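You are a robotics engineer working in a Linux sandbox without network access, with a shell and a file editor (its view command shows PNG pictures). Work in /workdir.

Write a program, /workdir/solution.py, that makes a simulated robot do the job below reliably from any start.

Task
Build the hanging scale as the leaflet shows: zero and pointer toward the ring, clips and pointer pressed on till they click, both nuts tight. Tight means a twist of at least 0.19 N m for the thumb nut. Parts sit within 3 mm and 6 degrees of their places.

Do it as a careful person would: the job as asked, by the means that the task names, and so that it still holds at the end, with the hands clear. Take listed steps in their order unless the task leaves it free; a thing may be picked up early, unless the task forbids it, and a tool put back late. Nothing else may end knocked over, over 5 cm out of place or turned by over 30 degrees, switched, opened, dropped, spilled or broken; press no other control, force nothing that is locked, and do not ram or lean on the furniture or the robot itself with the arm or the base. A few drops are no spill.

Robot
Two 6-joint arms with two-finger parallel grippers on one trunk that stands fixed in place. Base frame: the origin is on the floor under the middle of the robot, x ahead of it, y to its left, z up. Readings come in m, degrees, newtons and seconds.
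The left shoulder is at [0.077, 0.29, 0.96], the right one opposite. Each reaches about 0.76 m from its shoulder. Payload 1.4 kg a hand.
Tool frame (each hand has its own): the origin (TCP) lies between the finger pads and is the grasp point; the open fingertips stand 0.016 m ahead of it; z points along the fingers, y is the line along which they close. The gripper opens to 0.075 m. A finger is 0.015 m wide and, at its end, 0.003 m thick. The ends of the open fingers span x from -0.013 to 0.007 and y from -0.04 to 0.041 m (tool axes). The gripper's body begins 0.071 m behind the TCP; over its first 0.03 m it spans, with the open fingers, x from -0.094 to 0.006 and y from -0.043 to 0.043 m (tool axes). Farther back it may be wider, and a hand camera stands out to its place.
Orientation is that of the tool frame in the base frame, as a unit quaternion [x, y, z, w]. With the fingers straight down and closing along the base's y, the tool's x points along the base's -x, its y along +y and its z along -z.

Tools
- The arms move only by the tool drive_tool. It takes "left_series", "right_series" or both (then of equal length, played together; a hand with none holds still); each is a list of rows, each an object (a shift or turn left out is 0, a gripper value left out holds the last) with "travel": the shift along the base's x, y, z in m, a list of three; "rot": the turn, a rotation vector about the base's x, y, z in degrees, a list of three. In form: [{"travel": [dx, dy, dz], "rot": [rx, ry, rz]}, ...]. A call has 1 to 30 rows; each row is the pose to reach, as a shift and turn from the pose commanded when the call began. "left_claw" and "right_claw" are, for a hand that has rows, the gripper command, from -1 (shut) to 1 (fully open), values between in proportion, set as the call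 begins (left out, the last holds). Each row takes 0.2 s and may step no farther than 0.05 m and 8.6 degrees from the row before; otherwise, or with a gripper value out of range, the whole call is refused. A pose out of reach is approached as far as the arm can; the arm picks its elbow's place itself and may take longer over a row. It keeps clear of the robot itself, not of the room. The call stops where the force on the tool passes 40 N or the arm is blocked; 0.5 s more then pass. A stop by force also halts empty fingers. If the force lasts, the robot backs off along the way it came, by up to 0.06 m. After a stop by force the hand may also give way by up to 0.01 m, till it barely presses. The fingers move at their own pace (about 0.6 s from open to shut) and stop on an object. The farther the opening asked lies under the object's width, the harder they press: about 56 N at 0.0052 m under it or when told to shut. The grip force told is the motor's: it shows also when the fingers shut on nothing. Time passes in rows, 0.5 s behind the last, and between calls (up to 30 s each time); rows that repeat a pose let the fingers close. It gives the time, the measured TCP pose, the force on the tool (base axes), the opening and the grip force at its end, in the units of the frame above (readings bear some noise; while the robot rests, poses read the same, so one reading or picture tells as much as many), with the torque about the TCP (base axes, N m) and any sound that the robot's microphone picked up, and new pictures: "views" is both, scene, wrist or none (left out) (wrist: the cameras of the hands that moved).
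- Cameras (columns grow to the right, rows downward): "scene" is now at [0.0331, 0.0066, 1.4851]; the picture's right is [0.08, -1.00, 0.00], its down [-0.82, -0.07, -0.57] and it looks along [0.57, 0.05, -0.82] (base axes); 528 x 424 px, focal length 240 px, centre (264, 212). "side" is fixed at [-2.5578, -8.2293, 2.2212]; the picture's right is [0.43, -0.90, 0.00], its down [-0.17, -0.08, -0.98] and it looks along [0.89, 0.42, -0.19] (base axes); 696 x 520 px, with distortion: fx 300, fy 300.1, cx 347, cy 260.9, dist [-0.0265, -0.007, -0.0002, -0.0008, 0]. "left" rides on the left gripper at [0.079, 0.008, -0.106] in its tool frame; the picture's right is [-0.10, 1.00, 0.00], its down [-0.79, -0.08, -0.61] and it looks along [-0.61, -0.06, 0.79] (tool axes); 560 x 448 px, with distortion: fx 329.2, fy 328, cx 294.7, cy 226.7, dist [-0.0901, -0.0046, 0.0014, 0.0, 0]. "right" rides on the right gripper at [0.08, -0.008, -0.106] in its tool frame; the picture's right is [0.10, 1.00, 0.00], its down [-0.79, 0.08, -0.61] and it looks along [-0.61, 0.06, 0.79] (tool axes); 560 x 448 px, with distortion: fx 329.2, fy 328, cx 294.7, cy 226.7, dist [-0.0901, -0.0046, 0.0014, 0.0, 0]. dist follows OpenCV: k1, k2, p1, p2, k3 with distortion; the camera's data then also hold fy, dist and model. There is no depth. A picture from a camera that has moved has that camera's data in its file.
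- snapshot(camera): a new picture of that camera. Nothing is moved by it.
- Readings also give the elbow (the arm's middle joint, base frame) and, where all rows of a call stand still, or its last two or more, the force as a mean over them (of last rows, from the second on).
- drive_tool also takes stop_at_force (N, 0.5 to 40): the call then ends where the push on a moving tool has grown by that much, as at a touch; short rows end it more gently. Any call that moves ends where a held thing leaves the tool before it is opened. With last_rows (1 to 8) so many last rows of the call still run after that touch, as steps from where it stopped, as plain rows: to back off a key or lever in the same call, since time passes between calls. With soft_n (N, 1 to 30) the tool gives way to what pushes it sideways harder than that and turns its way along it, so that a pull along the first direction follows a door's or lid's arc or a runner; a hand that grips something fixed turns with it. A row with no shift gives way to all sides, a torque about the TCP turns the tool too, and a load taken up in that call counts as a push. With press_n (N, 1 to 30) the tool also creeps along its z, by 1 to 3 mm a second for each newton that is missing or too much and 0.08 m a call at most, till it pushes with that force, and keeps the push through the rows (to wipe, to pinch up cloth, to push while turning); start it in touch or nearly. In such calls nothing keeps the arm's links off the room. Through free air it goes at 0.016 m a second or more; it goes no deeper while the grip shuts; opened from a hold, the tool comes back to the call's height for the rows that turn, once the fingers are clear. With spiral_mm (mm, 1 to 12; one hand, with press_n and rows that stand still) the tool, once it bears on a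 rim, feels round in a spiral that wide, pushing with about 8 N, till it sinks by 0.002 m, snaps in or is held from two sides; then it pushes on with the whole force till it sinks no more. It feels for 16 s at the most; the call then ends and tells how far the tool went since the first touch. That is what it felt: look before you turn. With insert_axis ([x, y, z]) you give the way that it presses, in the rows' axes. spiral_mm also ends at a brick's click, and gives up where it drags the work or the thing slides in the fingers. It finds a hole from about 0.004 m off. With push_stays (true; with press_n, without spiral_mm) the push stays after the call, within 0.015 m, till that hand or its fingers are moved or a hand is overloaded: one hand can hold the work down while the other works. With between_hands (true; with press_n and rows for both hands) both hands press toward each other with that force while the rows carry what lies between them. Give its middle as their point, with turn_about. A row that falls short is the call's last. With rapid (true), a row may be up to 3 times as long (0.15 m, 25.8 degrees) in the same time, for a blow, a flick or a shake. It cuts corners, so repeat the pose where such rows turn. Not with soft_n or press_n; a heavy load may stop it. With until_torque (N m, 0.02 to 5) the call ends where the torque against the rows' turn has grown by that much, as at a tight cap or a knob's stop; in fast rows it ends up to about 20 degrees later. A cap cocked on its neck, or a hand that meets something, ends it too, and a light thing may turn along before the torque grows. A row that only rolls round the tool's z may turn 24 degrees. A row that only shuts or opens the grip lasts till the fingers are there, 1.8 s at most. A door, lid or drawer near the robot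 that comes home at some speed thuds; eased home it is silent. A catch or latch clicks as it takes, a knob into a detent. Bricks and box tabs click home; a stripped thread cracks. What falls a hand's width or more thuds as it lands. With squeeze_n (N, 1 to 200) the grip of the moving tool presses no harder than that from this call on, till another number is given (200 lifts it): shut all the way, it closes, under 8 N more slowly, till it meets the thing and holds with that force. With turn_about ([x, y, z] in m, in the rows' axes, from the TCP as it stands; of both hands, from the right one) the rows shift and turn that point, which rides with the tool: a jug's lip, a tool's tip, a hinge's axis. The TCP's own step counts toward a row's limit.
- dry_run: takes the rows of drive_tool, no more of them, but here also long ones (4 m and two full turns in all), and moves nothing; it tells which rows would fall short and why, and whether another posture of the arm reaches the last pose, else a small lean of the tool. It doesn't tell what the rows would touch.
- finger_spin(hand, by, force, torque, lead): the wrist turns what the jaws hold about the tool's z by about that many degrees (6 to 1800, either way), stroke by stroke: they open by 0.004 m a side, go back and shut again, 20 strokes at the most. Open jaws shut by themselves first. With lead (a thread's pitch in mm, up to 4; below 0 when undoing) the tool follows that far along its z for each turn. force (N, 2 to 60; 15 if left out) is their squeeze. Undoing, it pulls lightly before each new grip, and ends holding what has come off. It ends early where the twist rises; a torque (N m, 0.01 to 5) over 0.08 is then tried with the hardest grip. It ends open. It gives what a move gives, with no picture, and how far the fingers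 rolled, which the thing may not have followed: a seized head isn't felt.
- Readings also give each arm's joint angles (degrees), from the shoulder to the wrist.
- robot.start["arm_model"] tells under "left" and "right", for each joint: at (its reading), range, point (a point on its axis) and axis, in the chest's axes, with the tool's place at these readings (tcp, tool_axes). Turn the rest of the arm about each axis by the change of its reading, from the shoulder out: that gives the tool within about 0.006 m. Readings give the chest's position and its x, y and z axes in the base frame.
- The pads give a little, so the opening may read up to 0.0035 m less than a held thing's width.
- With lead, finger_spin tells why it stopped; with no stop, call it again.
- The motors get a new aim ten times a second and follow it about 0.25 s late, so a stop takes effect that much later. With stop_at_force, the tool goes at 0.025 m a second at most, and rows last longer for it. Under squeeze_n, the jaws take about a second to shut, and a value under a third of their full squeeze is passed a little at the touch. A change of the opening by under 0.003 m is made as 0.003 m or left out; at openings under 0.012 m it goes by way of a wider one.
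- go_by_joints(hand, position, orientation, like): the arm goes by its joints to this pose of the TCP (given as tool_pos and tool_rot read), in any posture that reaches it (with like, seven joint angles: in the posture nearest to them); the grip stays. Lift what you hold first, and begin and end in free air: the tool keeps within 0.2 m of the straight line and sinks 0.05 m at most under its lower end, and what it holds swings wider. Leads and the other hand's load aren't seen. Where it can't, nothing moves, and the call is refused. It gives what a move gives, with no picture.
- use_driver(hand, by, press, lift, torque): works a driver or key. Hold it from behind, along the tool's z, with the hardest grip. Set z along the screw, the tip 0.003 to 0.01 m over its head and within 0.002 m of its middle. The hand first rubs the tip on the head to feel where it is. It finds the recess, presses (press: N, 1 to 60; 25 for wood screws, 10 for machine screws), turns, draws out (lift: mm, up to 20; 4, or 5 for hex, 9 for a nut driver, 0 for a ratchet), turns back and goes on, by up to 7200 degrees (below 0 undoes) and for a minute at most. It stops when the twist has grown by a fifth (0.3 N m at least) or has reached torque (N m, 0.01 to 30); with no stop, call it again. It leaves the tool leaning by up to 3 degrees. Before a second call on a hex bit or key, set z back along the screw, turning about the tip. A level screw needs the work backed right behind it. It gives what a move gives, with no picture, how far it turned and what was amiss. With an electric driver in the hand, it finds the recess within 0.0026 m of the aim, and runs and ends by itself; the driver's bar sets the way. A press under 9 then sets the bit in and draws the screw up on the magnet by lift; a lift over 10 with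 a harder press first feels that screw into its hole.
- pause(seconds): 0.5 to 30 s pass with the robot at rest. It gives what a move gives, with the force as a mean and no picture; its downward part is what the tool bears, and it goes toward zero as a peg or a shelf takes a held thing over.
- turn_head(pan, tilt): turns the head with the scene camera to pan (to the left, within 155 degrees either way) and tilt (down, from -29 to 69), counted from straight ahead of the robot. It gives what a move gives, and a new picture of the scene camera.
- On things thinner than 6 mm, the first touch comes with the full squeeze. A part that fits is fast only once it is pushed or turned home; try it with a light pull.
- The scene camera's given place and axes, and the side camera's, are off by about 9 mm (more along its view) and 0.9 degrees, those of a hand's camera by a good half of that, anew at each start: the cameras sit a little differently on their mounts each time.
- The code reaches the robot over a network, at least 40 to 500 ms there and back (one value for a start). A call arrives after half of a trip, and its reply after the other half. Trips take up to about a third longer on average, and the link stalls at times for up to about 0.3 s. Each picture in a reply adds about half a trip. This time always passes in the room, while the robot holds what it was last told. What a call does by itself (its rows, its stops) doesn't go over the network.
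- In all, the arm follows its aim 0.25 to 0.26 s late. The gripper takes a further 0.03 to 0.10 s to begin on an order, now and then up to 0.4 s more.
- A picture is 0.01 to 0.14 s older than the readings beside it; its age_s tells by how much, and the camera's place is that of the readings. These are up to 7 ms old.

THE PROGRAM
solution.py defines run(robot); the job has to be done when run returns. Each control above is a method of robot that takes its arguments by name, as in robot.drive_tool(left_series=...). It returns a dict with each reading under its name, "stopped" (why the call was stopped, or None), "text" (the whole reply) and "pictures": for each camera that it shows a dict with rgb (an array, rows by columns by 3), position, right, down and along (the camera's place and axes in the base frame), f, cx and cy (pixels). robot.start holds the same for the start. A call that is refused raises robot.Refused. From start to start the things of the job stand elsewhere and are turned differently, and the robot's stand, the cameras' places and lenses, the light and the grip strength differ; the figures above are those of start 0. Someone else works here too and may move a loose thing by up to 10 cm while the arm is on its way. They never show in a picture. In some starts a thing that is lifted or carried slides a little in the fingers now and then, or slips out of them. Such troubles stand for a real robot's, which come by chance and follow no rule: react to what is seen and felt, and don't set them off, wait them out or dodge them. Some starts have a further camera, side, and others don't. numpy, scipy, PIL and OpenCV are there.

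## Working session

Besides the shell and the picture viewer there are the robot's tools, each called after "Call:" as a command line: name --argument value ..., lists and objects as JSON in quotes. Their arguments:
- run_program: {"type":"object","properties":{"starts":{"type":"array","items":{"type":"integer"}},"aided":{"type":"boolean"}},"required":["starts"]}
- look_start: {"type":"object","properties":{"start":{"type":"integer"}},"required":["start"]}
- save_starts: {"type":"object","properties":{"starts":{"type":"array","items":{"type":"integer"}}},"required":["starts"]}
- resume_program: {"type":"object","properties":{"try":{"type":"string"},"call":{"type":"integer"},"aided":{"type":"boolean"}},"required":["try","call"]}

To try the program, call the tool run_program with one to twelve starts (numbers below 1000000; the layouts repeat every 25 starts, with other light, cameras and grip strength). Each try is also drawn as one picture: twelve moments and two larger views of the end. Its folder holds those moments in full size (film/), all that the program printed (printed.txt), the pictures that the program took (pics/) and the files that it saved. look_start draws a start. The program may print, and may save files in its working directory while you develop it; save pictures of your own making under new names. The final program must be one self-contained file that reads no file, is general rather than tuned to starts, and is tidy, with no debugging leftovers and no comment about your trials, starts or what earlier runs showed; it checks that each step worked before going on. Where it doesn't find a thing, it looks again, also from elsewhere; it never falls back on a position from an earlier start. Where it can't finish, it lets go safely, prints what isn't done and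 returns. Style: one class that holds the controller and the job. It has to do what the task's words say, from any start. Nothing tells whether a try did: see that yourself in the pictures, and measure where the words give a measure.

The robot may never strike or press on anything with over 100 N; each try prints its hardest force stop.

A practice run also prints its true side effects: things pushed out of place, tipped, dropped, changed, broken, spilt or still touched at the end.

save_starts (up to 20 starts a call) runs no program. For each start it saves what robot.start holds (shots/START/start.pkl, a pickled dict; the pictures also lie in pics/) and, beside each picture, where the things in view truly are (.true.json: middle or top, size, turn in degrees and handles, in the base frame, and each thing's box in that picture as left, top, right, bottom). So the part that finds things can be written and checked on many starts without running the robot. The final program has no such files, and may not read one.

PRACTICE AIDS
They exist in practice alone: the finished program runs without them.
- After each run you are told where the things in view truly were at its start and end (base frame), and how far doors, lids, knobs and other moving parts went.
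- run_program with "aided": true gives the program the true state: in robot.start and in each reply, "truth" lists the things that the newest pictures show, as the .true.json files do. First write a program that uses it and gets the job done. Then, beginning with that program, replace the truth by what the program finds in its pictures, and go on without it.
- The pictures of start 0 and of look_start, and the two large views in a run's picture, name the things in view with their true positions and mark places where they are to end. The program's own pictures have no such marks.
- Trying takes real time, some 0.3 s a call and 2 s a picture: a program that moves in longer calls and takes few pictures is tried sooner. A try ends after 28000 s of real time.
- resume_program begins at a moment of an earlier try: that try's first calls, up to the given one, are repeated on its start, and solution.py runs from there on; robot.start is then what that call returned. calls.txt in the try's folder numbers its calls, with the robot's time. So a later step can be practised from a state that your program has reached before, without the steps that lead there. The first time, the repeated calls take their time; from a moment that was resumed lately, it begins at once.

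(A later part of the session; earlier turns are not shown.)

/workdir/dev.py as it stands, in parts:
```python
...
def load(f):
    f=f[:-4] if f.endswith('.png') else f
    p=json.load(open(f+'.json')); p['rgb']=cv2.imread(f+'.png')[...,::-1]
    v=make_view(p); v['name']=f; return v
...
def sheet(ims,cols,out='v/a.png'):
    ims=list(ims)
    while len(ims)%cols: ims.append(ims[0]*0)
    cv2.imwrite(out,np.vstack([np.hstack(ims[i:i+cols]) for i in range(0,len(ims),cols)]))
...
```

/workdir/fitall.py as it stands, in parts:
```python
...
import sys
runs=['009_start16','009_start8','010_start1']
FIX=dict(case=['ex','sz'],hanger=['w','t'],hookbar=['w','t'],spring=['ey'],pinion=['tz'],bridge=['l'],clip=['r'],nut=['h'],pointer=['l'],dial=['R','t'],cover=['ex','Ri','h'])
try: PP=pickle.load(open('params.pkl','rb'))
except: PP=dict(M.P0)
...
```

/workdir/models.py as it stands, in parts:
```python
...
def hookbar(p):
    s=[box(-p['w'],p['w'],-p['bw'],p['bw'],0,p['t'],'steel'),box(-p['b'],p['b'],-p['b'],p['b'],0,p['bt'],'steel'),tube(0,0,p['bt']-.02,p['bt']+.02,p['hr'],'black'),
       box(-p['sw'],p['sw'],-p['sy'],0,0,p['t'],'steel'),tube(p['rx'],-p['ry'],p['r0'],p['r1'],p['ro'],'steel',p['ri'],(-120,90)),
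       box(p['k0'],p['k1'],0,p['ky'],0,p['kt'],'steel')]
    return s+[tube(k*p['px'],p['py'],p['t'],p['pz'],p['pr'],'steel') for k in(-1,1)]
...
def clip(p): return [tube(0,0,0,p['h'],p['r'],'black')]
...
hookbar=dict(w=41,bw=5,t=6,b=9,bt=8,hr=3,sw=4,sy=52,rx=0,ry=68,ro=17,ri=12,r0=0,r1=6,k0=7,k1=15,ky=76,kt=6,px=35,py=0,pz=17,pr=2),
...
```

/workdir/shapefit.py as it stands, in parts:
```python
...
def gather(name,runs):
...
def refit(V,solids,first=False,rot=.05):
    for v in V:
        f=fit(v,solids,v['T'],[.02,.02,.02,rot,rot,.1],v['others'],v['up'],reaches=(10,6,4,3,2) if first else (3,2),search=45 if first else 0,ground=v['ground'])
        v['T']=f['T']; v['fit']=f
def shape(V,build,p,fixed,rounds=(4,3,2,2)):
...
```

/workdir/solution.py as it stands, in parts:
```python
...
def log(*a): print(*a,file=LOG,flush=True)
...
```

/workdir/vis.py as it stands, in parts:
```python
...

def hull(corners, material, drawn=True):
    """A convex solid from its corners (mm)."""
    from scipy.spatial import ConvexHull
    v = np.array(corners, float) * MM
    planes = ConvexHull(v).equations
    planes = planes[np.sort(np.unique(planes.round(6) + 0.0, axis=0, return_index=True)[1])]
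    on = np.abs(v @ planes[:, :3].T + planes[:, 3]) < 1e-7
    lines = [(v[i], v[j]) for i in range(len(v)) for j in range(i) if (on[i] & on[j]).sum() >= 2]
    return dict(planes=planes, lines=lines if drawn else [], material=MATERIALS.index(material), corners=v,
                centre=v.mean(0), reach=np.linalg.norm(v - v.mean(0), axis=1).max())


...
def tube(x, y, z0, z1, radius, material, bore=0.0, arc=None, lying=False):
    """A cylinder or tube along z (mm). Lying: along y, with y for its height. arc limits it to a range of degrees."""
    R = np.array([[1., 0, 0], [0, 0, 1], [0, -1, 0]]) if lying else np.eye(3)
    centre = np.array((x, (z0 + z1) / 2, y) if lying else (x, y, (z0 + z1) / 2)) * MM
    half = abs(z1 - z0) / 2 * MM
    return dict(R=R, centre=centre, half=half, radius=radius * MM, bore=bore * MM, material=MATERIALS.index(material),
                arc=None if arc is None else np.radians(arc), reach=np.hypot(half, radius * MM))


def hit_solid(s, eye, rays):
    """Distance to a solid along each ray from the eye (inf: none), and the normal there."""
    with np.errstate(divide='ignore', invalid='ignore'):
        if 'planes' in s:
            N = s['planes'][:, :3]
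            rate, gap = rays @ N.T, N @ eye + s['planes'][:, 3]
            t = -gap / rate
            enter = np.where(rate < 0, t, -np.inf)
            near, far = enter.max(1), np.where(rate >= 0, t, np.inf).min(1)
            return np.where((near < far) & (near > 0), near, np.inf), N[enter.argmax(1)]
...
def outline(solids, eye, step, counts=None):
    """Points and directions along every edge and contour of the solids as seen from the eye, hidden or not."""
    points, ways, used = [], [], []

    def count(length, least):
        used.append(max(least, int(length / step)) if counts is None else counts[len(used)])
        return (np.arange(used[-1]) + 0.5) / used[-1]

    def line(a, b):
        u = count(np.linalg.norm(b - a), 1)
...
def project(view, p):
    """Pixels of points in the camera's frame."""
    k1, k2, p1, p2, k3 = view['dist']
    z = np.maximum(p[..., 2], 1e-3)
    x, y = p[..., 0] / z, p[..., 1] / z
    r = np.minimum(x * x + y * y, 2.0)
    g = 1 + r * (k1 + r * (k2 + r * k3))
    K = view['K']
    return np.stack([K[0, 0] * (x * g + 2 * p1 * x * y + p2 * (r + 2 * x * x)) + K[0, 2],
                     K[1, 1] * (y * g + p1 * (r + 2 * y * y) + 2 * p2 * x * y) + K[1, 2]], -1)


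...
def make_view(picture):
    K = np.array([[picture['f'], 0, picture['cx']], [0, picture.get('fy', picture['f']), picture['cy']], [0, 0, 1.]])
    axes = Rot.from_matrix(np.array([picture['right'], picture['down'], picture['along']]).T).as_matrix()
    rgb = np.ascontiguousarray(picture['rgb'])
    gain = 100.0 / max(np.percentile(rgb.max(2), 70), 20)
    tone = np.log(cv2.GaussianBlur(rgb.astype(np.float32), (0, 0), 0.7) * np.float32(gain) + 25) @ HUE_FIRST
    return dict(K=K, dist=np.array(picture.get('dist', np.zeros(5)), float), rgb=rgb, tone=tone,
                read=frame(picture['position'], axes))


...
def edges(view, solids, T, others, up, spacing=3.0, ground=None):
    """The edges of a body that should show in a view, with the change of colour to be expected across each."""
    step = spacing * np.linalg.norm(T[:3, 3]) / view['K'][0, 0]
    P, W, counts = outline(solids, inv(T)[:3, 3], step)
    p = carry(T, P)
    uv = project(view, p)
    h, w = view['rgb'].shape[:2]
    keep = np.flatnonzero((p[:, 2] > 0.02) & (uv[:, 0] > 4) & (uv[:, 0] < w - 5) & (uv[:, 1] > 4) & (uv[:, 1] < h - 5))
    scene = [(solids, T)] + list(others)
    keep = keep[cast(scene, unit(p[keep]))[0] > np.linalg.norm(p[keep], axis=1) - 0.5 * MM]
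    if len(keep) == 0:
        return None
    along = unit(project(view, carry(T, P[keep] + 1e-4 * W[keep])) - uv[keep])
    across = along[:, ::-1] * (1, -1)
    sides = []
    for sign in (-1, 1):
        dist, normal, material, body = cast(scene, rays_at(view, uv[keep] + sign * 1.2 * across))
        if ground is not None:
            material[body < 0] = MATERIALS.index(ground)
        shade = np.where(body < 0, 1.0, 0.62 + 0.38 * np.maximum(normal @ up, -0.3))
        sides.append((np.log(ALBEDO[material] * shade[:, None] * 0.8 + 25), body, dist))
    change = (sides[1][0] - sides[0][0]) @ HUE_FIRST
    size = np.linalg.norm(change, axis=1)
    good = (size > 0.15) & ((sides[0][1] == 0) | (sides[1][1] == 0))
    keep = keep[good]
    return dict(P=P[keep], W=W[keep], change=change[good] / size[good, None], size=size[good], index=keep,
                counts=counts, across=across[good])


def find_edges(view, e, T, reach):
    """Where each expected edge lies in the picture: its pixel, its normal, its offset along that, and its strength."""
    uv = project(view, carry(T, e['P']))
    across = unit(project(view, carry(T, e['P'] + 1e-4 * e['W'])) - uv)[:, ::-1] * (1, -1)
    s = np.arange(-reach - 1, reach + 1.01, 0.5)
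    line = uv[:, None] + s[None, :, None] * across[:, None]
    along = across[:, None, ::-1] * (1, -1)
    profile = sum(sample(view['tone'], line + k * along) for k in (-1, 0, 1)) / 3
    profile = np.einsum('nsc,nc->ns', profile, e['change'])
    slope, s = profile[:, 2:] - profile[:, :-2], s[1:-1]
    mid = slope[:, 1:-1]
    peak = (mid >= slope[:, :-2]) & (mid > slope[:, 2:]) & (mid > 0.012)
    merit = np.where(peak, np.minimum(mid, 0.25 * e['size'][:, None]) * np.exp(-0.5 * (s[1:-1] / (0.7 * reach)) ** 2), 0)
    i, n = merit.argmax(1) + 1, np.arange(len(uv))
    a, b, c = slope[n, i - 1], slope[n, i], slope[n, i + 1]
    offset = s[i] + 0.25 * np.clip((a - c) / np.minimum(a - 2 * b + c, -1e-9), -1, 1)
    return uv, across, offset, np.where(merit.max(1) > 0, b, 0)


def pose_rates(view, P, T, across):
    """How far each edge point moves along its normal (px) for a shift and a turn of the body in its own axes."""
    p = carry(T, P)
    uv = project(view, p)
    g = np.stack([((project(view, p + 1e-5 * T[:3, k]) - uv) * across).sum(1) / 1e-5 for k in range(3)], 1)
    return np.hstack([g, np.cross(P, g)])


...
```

View /workdir/v/a.png

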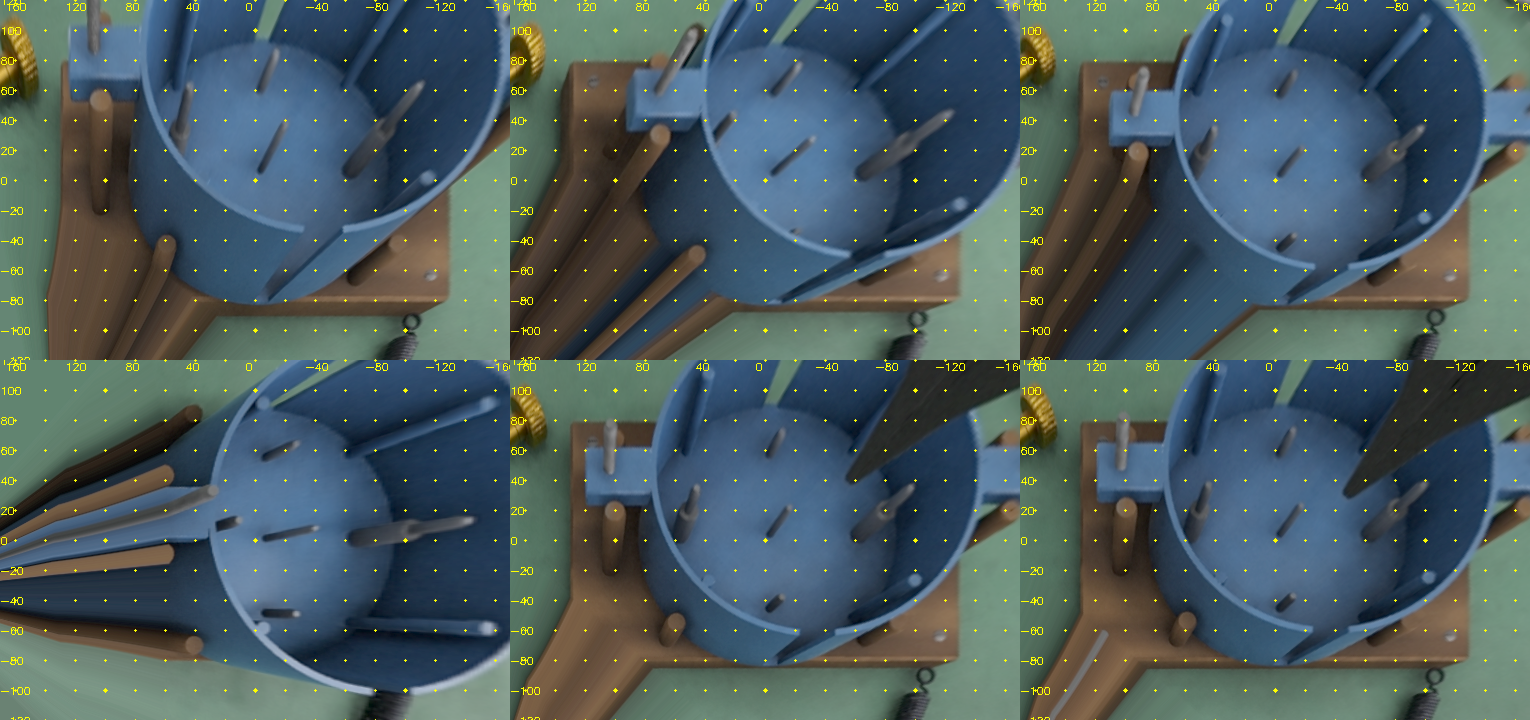

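View /workdir/v/b.png

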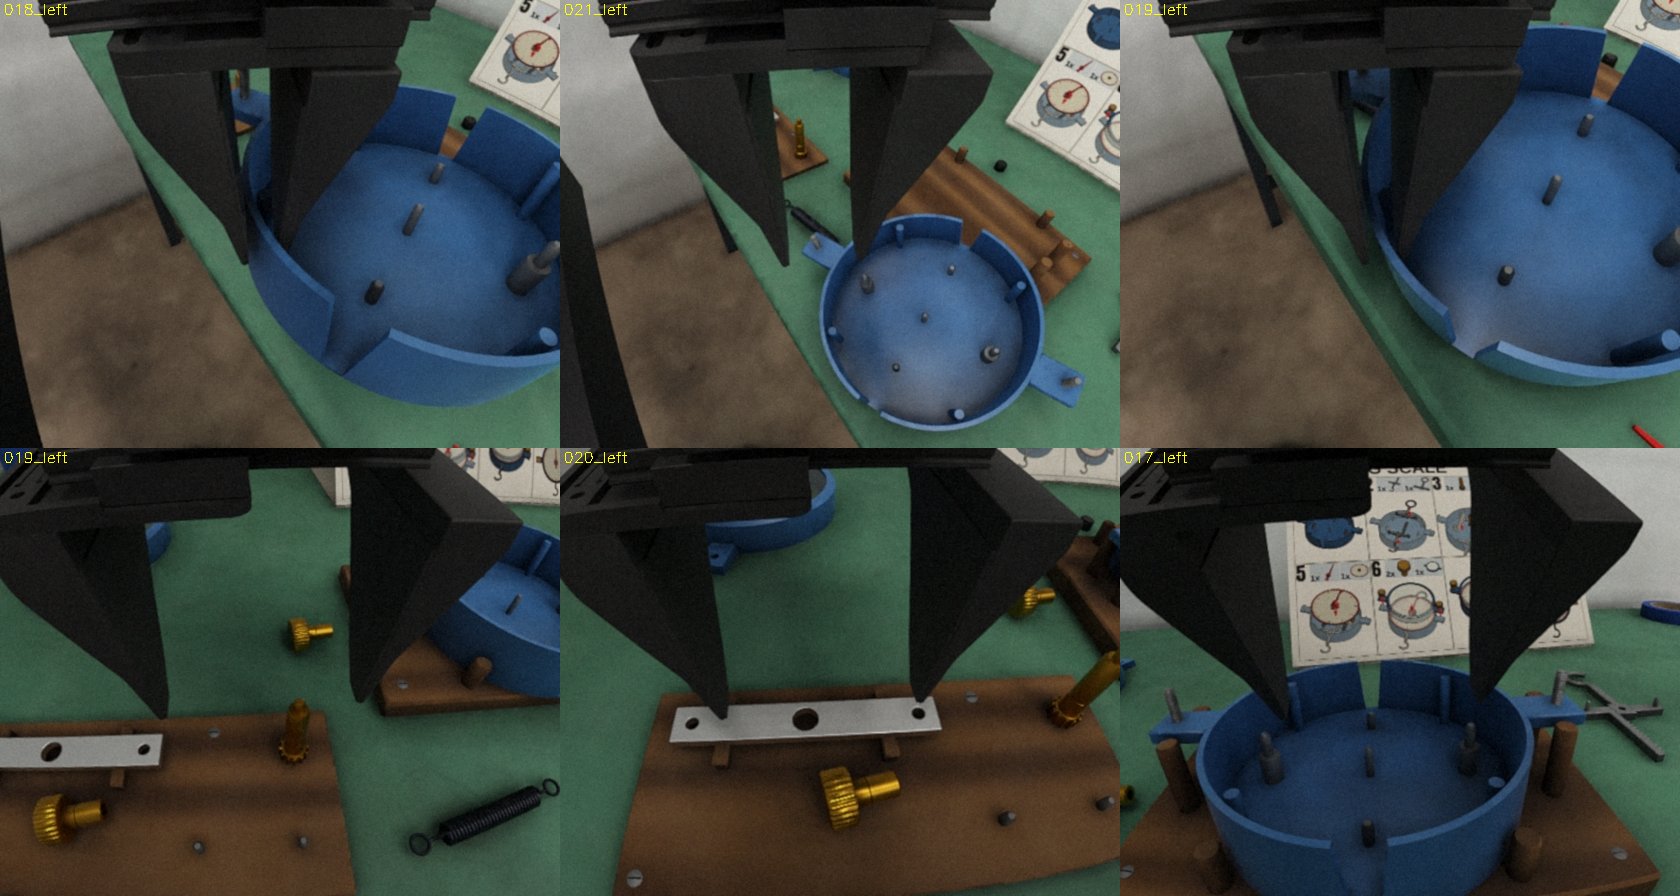

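```bash
cd /workdir
mkdir -p src; cat > src/p1.py <<'E'
"""Builds the hanging scale: finds the parts with the hand cameras, then fits them in the leaflet's order."""
import cv2
import numpy as np
from scipy.optimize import least_squares
from scipy.spatial import ConvexHull
from scipy.spatial.transform import Rotation as Rot

MM, DEG = 1e-3, np.pi / 180
HANDS = ('left', 'right')


# ---------------------------------------------------------------- poses

def frame(pos=(0, 0, 0), rot=np.eye(3)):
    pos, rot = np.asarray(pos, float), np.asarray(rot, float)
    T = np.zeros(np.broadcast_shapes(pos.shape[:-1], rot.shape[:-2]) + (4, 4))
    T[..., :3, :3], T[..., :3, 3], T[..., 3, 3] = rot, pos, 1
    return T


def turn(axis, degrees):
    """Poses that are turned about one axis."""
    return frame(rot=Rot.from_rotvec(np.multiply.outer(np.radians(degrees), np.eye(3)['xyz'.index(axis)])).as_matrix())


def inv(T):
    R = np.swapaxes(T[..., :3, :3], -1, -2)
    return frame(-(R @ T[..., :3, 3:])[..., 0], R)


def carry(T, points):
    return np.asarray(points) @ T[:3, :3].T + T[:3, 3]


def raised(T, height):
    return frame((0, 0, height)) @ T


def twist(x):
    return frame(x[..., :3], Rot.from_rotvec(x[..., 3:]).as_matrix())


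def untwist(T):
    return np.concatenate([T[..., :3, 3], Rot.from_matrix(T[..., :3, :3]).as_rotvec()], -1)


def gap(A, B):
    """The shift and the turn, along the base's axes, that take pose A to pose B."""
    return untwist(frame(B[..., :3, 3] - A[..., :3, 3], B[..., :3, :3] @ np.swapaxes(A[..., :3, :3], -1, -2)))


def length(v):
    return np.linalg.norm(v, axis=-1)


def unit(v):
    return v / np.maximum(length(v), 1e-12)[..., None]


def heading(T):
    return np.degrees(np.arctan2(T[1, 0] - T[0, 1], T[0, 0] + T[1, 1]))


def doubt(T, shift, rise, lean, spin):
    """The covariance, in a body's own axes, of errors (mm and degrees) sideways, upward, in tilt and in heading."""
    R = np.kron(np.eye(2), T[:3, :3])
    return R.T @ np.diag(np.square([shift * MM, shift * MM, rise * MM, lean * DEG, lean * DEG, spin * DEG])) @ R


# ---------------------------------------------------------------- solids

COLOURS = {'blue': (45, 95, 160), 'steel': (120, 118, 118), 'black': (30, 30, 33), 'brass': (175, 130, 30),
           'zinc': (205, 205, 210), 'paper': (225, 215, 205), 'red': (200, 25, 25), 'wood': (120, 75, 40),
           'bench': (75, 125, 90), 'hand': (45, 43, 43), 'glass': (105, 120, 105)}
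MATERIALS = list(COLOURS)
ALBEDO = np.array(list(COLOURS.values()), float)


def hull(corners, material, drawn=True):
    """A convex solid from its corners (mm). One that isn't drawn only hides what lies behind it."""
    v = np.array(corners, float) * MM
    planes = ConvexHull(v).equations
    planes = planes[np.sort(np.unique(planes.round(6) + 0.0, axis=0, return_index=True)[1])]
    on = np.abs(v @ planes[:, :3].T + planes[:, 3]) < 1e-7
    lines = [(v[i], v[j]) for i in range(len(v)) for j in range(i) if drawn and (on[i] & on[j]).sum() >= 2]
    return dict(planes=planes, lines=lines, material=MATERIALS.index(material), blocks=[v],
                centre=v.mean(0), reach=length(v - v.mean(0)).max())


def prism(outline, z0, z1, material, drawn=True):
    return hull([(x, y, z) for z in (z0, z1) for x, y in outline], material, drawn)


def box(x0, x1, y0, y1, z0, z1, material, drawn=True):
    return prism([(x0, y0), (x1, y0), (x1, y1), (x0, y1)], z0, z1, material, drawn)


def tube(x, y, z0, z1, radius, material, bore=0.0, arc=None, lying=False):
    """A cylinder or tube along z (mm). Lying: along y, with y for its height. arc limits it to a range of degrees."""
    R = np.array([[1., 0, 0], [0, 0, 1], [0, -1, 0]]) if lying else np.eye(3)
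    centre = np.array((x, (z0 + z1) / 2, y) if lying else (x, y, (z0 + z1) / 2)) * MM
    half, radius, bore = abs(z1 - z0) / 2 * MM, radius * MM, bore * MM
    a = np.radians(np.linspace(*(arc or (0, 360)), 33 if radius > 0.02 else 13))
    rims = np.array([np.c_[r * np.cos(a), r * np.sin(a), 0 * a + z] for r in (radius, bore) for z in (-half, half)])
    rims = rims @ R.T + centre
    blocks = [rims[:, i:i + 2].reshape(-1, 3) for i in range(len(a) - 1)] if bore else [rims[:2].reshape(-1, 3)]
    return dict(R=R, centre=centre, half=half, radius=radius, bore=bore, material=MATERIALS.index(material),
                arc=None if arc is None else np.radians(arc), reach=np.hypot(half, radius), blocks=blocks)


def hole(x, y, z, radius):
    """The dark mouth of a bore."""
    return tube(x, y, z - 0.02, z + 0.02, radius, 'black')


def moved(solids, T):
    out = []
    for s in solids:
        s = dict(s, centre=carry(T, s['centre']), blocks=[carry(T, b) for b in s['blocks']])
        if 'planes' in s:
            s.update(planes=s['planes'] @ inv(T), lines=[carry(T, ends) for ends in s['lines']])
        else:
            s.update(R=T[:3, :3] @ s['R'])
        out.append(s)
    return out


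def corners(solids):
    return np.vstack([b for s in solids for b in s['blocks']])


def hit_solid(s, eye, rays):
    """Distance to a solid along each ray from the eye (inf: none), and the normal there."""
    with np.errstate(divide='ignore', invalid='ignore'):
        if 'planes' in s:
            N = s['planes'][:, :3]
            rate = rays @ N.T
            t = -(N @ eye + s['planes'][:, 3]) / rate
            enter = np.where(rate < 0, t, -np.inf)
            near, far = enter.max(1), np.where(rate >= 0, t, np.inf).min(1)
            return np.where((near < far) & (near > 0), near, np.inf), N[enter.argmax(1)]
        o, d = (eye - s['centre']) @ s['R'], rays @ s['R']
        a, b = d[:, 0] ** 2 + d[:, 1] ** 2, d[:, :2] @ o[:2]
        best, normal = np.full(len(d), np.inf), np.zeros_like(d)
        cap = np.sign(o[2])
        for radius, side in ((s['radius'], 1), (s['bore'], -1), (None, 0)):
            if radius == 0:
                continue
            if side:
                t = (-b - side * np.sqrt(b * b - a * (o[:2] @ o[:2] - radius ** 2))) / a
                p = o + t[:, None] * d
                ok, n = np.abs(p[:, 2]) <= s['half'], p * (side / radius, side / radius, 0)
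            else:
                t = (cap * s['half'] - o[2]) / d[:, 2]
                p = o + t[:, None] * d
                r = np.hypot(p[:, 0], p[:, 1])
                ok, n = (r <= s['radius']) & (r >= s['bore']), np.broadcast_to((0, 0, cap), d.shape)
            ok &= (t > 0) & (t < best)
            if s['arc'] is not None:
                ok &= (np.arctan2(p[:, 1], p[:, 0]) - s['arc'][0]) % (2 * np.pi) <= s['arc'][1] - s['arc'][0]
            best[ok], normal[ok] = t[ok], n[ok]
        return best, normal @ s['R'].T


def cast(scene, rays):
    """What rays from the camera meet in a scene of (solids, pose in the camera): distance, normal, material, body."""
    dist, normal = np.full(len(rays), np.inf), np.zeros_like(rays)
    material, body = np.full(len(rays), MATERIALS.index('bench')), np.full(len(rays), -1)
    for k, (solids, T) in enumerate(scene):
        eye, local = -T[:3, 3] @ T[:3, :3], rays @ T[:3, :3]
        to, reach = np.array([s['centre'] for s in solids]) - eye, np.array([s['reach'] for s in solids])
        close = (to @ local.T) ** 2 > ((to * to).sum(1) - reach ** 2 - 1e-9)[:, None]
        for j in np.flatnonzero(close.any(1)):
            near = np.flatnonzero(close[j])
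            t, n = hit_solid(solids[j], eye, local[near])
            first = t < dist[near]
            i = near[first]
            dist[i], normal[i], material[i], body[i] = t[first], n[first] @ T[:3, :3].T, solids[j]['material'], k
    return dist, normal, material, body


def outline(solids, eye, step):
    """Points and directions along every edge and contour of the solids as seen from the eye, hidden or not."""
    points, ways = [], []

    def spaced(span, least):
        n = max(least, int(span / step))
        return (np.arange(n) + 0.5) / n

    def line(a, b):
        u = spaced(length(b - a), 1)
        points.append(a + u[:, None] * (b - a))
        ways.append(np.tile(unit(b - a), (len(u), 1)))

    def spoke(s, a):
        return np.stack([np.cos(a), np.sin(a), 0 * a], -1) @ s['R'].T

    for s in solids:
        if 'planes' in s:
            for a, b in s['lines']:
                line(a, b)
            continue
        a0, a1 = (0, 2 * np.pi) if s['arc'] is None else s['arc']
        up = s['R'][:, 2] * s['half']
        for r in filter(None, (s['radius'], s['bore'])):
            a = a0 + (a1 - a0) * spaced(r * (a1 - a0), 12)
            for end in (up, -up) if s['half'] > 0.2 * MM else (up,):
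                points.append(s['centre'] + end + r * spoke(s, a))
                ways.append(spoke(s, a + np.pi / 2))
        o = (eye - s['centre']) @ s['R']
        spread = np.arccos(min(1.0, s['radius'] / max(np.hypot(o[0], o[1]), 1e-9)))
        uprights = [(s['radius'], np.arctan2(o[1], o[0]) + k * spread) for k in (1, -1)]
        if s['arc'] is not None:
            uprights += [(r, a) for r in (s['radius'], s['bore']) for a in (a0, a1)]
        for r, a in uprights if s['half'] > 0.5 * MM else ():
            foot = s['centre'] + r * spoke(s, np.float64(a))
            line(foot - up, foot + up)
    return np.vstack(points), np.vstack(ways)


# ---------------------------------------------------------------- fitting solids to the edges in a picture

HUE_FIRST = np.float32(2.0 * np.eye(3) - 1.3 / 3)  # a change of hue counts for more than a shadow


def make_view(picture):
    K = np.array([[picture['f'], 0, picture['cx']], [0, picture.get('fy', picture['f']), picture['cy']], [0, 0, 1.]])
    axes = Rot.from_matrix(np.array([picture['right'], picture['down'], picture['along']]).T).as_matrix()
    rgb = np.ascontiguousarray(picture['rgb'])
    gain = np.float32(100.0 / max(np.percentile(rgb.max(2), 70), 20))
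    tone = np.log(cv2.GaussianBlur(rgb.astype(np.float32), (0, 0), 0.7) * gain + 25) @ HUE_FIRST
    return dict(K=K, dist=np.array(picture.get('dist', np.zeros(5)), float), rgb=rgb, tone=tone,
                read=frame(picture['position'], axes))


def project(view, p):
    """Pixels of points in the camera's frame."""
    k1, k2, p1, p2, k3 = view['dist']
    z = np.maximum(p[..., 2], 1e-3)
    x, y = p[..., 0] / z, p[..., 1] / z
    r = np.minimum(x * x + y * y, 2.0)
    g = 1 + r * (k1 + r * (k2 + r * k3))
    K = view['K']
    return np.stack([K[0, 0] * (x * g + 2 * p1 * x * y + p2 * (r + 2 * x * x)) + K[0, 2],
                     K[1, 1] * (y * g + p1 * (r + 2 * y * y) + 2 * p2 * x * y) + K[1, 2]], -1)


def rays_at(view, pixels):
    pixels, stop = np.array(pixels, float).reshape(-1, 1, 2), (cv2.TERM_CRITERIA_COUNT, 12, 0)
    xy = cv2.undistortPointsIter(pixels, view['K'], view['dist'], None, None, stop)[:, 0]
    return unit(np.c_[xy, np.ones(len(xy))])


def inside(view, p, border=4):
    uv, size = project(view, p), np.array(view['rgb'].shape[1::-1])
    return (p[..., 2] > 0.02) & (uv > border).all(-1) & (uv < size - 1 - border).all(-1)


def sample(image, pixels):
    grid = pixels.astype(np.float32)
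    return cv2.remap(image, grid[..., 0], grid[..., 1], cv2.INTER_LINEAR, borderMode=cv2.BORDER_REPLICATE)


def edges(view, solids, T, others, spacing=3.0):
    """The edges of a body that should show in a view, with the change of colour to be expected across each."""
    P, W = outline(solids, inv(T)[:3, 3], spacing * length(T[:3, 3]) / view['K'][0, 0])
    scene, p = [(solids, T)] + list(others), carry(T, P)
    keep = np.flatnonzero(inside(view, p))
    keep = keep[cast(scene, unit(p[keep]))[0] > length(p[keep]) - 0.5 * MM]
    if len(keep) < 10:
        return None
    uv = project(view, p[keep])
    across = unit(project(view, carry(T, P[keep] + 1e-4 * W[keep])) - uv)[:, ::-1] * (1, -1)
    _, normal, material, body = cast(scene, rays_at(view, np.vstack([uv - 1.2 * across, uv + 1.2 * across])))
    shade = np.where(body < 0, 1.0, 0.62 + 0.38 * np.maximum(normal @ view['read'][2, :3], -0.3))
    tone = (np.log(ALBEDO[material] * shade[:, None] * 0.8 + 25) @ HUE_FIRST).reshape(2, -1, 3)
    size = length(tone[1] - tone[0])
    good = (size > 0.15) & (body.reshape(2, -1) == 0).any(0)
    if good.sum() < 10:
        return None
    return dict(P=P[keep[good]], W=W[keep[good]], change=unit(tone[1] - tone[0])[good], size=size[good], across=across[good])


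def find_edges(view, e, T, reach):
    """Where each expected edge lies in the picture: its normal, its offset along that (px), and its strength."""
    uv = project(view, carry(T, e['P']))
    across = unit(project(view, carry(T, e['P'] + 1e-4 * e['W'])) - uv)[:, ::-1] * (1, -1)
    s = np.arange(-reach - 1, reach + 1.01, 0.5)
    line, along = uv[:, None] + s[None, :, None] * across[:, None], across[:, None, ::-1] * (1, -1)
    profile = np.einsum('nsc,nc->ns', sum(sample(view['tone'], line + k * along) for k in (-1, 0, 1)) / 3, e['change'])
    slope, s = profile[:, 2:] - profile[:, :-2], s[1:-1]
    mid = slope[:, 1:-1]
    peak = (mid >= slope[:, :-2]) & (mid > slope[:, 2:]) & (mid > 0.012)
    merit = peak * np.minimum(mid, 0.25 * e['size'][:, None]) * np.exp(-0.5 * (s[1:-1] / (0.7 * reach)) ** 2)
    i, n = merit.argmax(1) + 1, np.arange(len(uv))
    a, b, c = slope[n, i - 1], slope[n, i], slope[n, i + 1]
    offset = s[i] + 0.25 * np.clip((a - c) / np.minimum(a - 2 * b + c, -1e-9), -1, 1)
    return across, offset, np.where(merit.max(1) > 0, b, 0)


def pose_rates(view, P, T, across):
    """How far each edge point moves along its normal (px) for a shift and a turn of the body in its own axes."""
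    p = carry(T, P)
    uv = project(view, p)
    g = np.stack([((project(view, p + 1e-5 * T[:3, k]) - uv) * across).sum(1) / 1e-5 for k in range(3)], 1)
    return np.hstack([g, np.cross(P, g)])


def slide(view, e, T, reach):
    """Shifts a body in the picture, by up to reach px, to where its edges show best. Gives the pose and its merit."""
    uv = project(view, carry(T, e['P']))
    pick = slice(None, None, max(1, len(uv) // 200))
    if 'slopes' not in view:
        soft = cv2.GaussianBlur(view['tone'], (0, 0), 1.0)
        view['slopes'] = [cv2.copyMakeBorder(cv2.Sobel(soft, cv2.CV_32F, *d, scale=0.125), *[64] * 4, cv2.BORDER_CONSTANT)
                          for d in ((1, 0), (0, 1))]
    (gx, gy), n = view['slopes'], 2 * reach + 1
    total, most = np.zeros((n, n), np.float32), 0.04 + 0.05 * e['size'][pick]
    first = np.rint(uv[pick]).astype(int) + 64 - reach
    for (u, v), (nx, ny), change, cap in zip(first, e['across'][pick], e['change'][pick], most):
        total += np.clip(gx[v:v + n, u:u + n] @ np.float32(nx * change) + gy[v:v + n, u:u + n] @ np.float32(ny * change), -0.03, cap)
    dv, du = np.array(np.unravel_index(total.argmax(), total.shape)) - reach
    a, b = rays_at(view, [uv.mean(0), uv.mean(0) + (du, dv)])
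    return frame(rot=Rot.from_rotvec(np.cross(a, b)).as_matrix()) @ T, total.max() / most.sum()


def fit(view, solids, T0, spread, others=(), reaches=(5, 3, 2), search=0, start=None, spacing=3.0):
    """The pose of a body in the camera's frame from its edges, given a guess T0 with the covariance spread.

    share is the part of the expected edges that was found in place."""
    prior, T = np.linalg.inv(spread), T0 if start is None else start
    lost = dict(T=T0, share=0.0, count=0, cov=spread)
    if search:
        e = edges(view, solids, T, others, spacing)
        if e is None:
            return lost
        T = slide(view, e, T, search)[0]
    for reach in reaches:
        e = edges(view, solids, T, others, spacing)
        if e is None:
            return lost
        for _ in range(2):
            across, offset, strength = find_edges(view, e, T, reach)
            J = pose_rates(view, e['P'], T, across)
            x, off = np.zeros(6), untwist(inv(T0) @ T)
            for _ in range(4):
                miss = offset - J @ x
                w = np.minimum(strength / 0.08, 1) / (1 + (miss / (0.25 * reach)) ** 2) ** 2 / (0.4 * reach) ** 2
                H = J.T @ (w[:, None] * J) + prior
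                x = np.linalg.solve(H, J.T @ (w * offset) - prior @ off)
            T = T @ twist(x)
    good = (strength > 0.025) & (np.abs(miss) < 1.0)
    return dict(T=T, share=np.average(good, weights=np.minimum(e['size'], 0.8)), count=int(good.sum()), cov=np.linalg.inv(H))

E
cat > t.py <<'E'
from shapefit import *
PP=pickle.load(open('params.pkl','rb'))
def ortho(v,T,z,x0,x1,y0,y1,s=2):
    Y,X=np.meshgrid(np.arange(y1,y0,-1/s),np.arange(x0,x1,1/s),indexing='ij')
    uv=project(v,carry(T,np.stack([X,Y,X*0+z],-1)*MM)); im=sample(v['rgb'][...,::-1].copy(),uv)
    im=(255*(im/255.)**(1/1.6)).astype(np.uint8)
    for y in range(-400,400,10):
        for x in range(-400,400,10): cv2.circle(im,(int((x-x0)*s),int((y1-y)*s)),1,(0,255,255),-1)
        cv2.putText(im,str(y),(0,int((y1-y)*s)+4),0,.35,(0,255,255),1)
    for x in range(-400,400,20): cv2.putText(im,str(x),(int((x-x0)*s)-10,10),0,.35,(0,255,255),1)
    return im
S=M.hookbar(PP['hookbar']); V=gather('hookbar',['009_start16','009_start8','010_start1']); refit(V,S,True,.05); refit(V,S); print([round(v['fit']['share'],2) for v in V])
sheet([ortho(v,v['T'],z,-50,50,-100,85,3.5) for v,z in ((V[0],3),(V[1],3),(V[4],6),(V[5],6),(V[9],3))],5)
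E
python t.py
```

```text
[np.float64(0.91), np.float64(0.92), np.float64(0.93), np.float64(0.85), np.float64(0.79), np.float64(0.83), np.float64(0.89), np.float64(0.85), np.float64(0.75), np.float64(0.85), np.float64(0.85), np.float64(0.79), np.float64(0.73), np.float64(0.79)]
```

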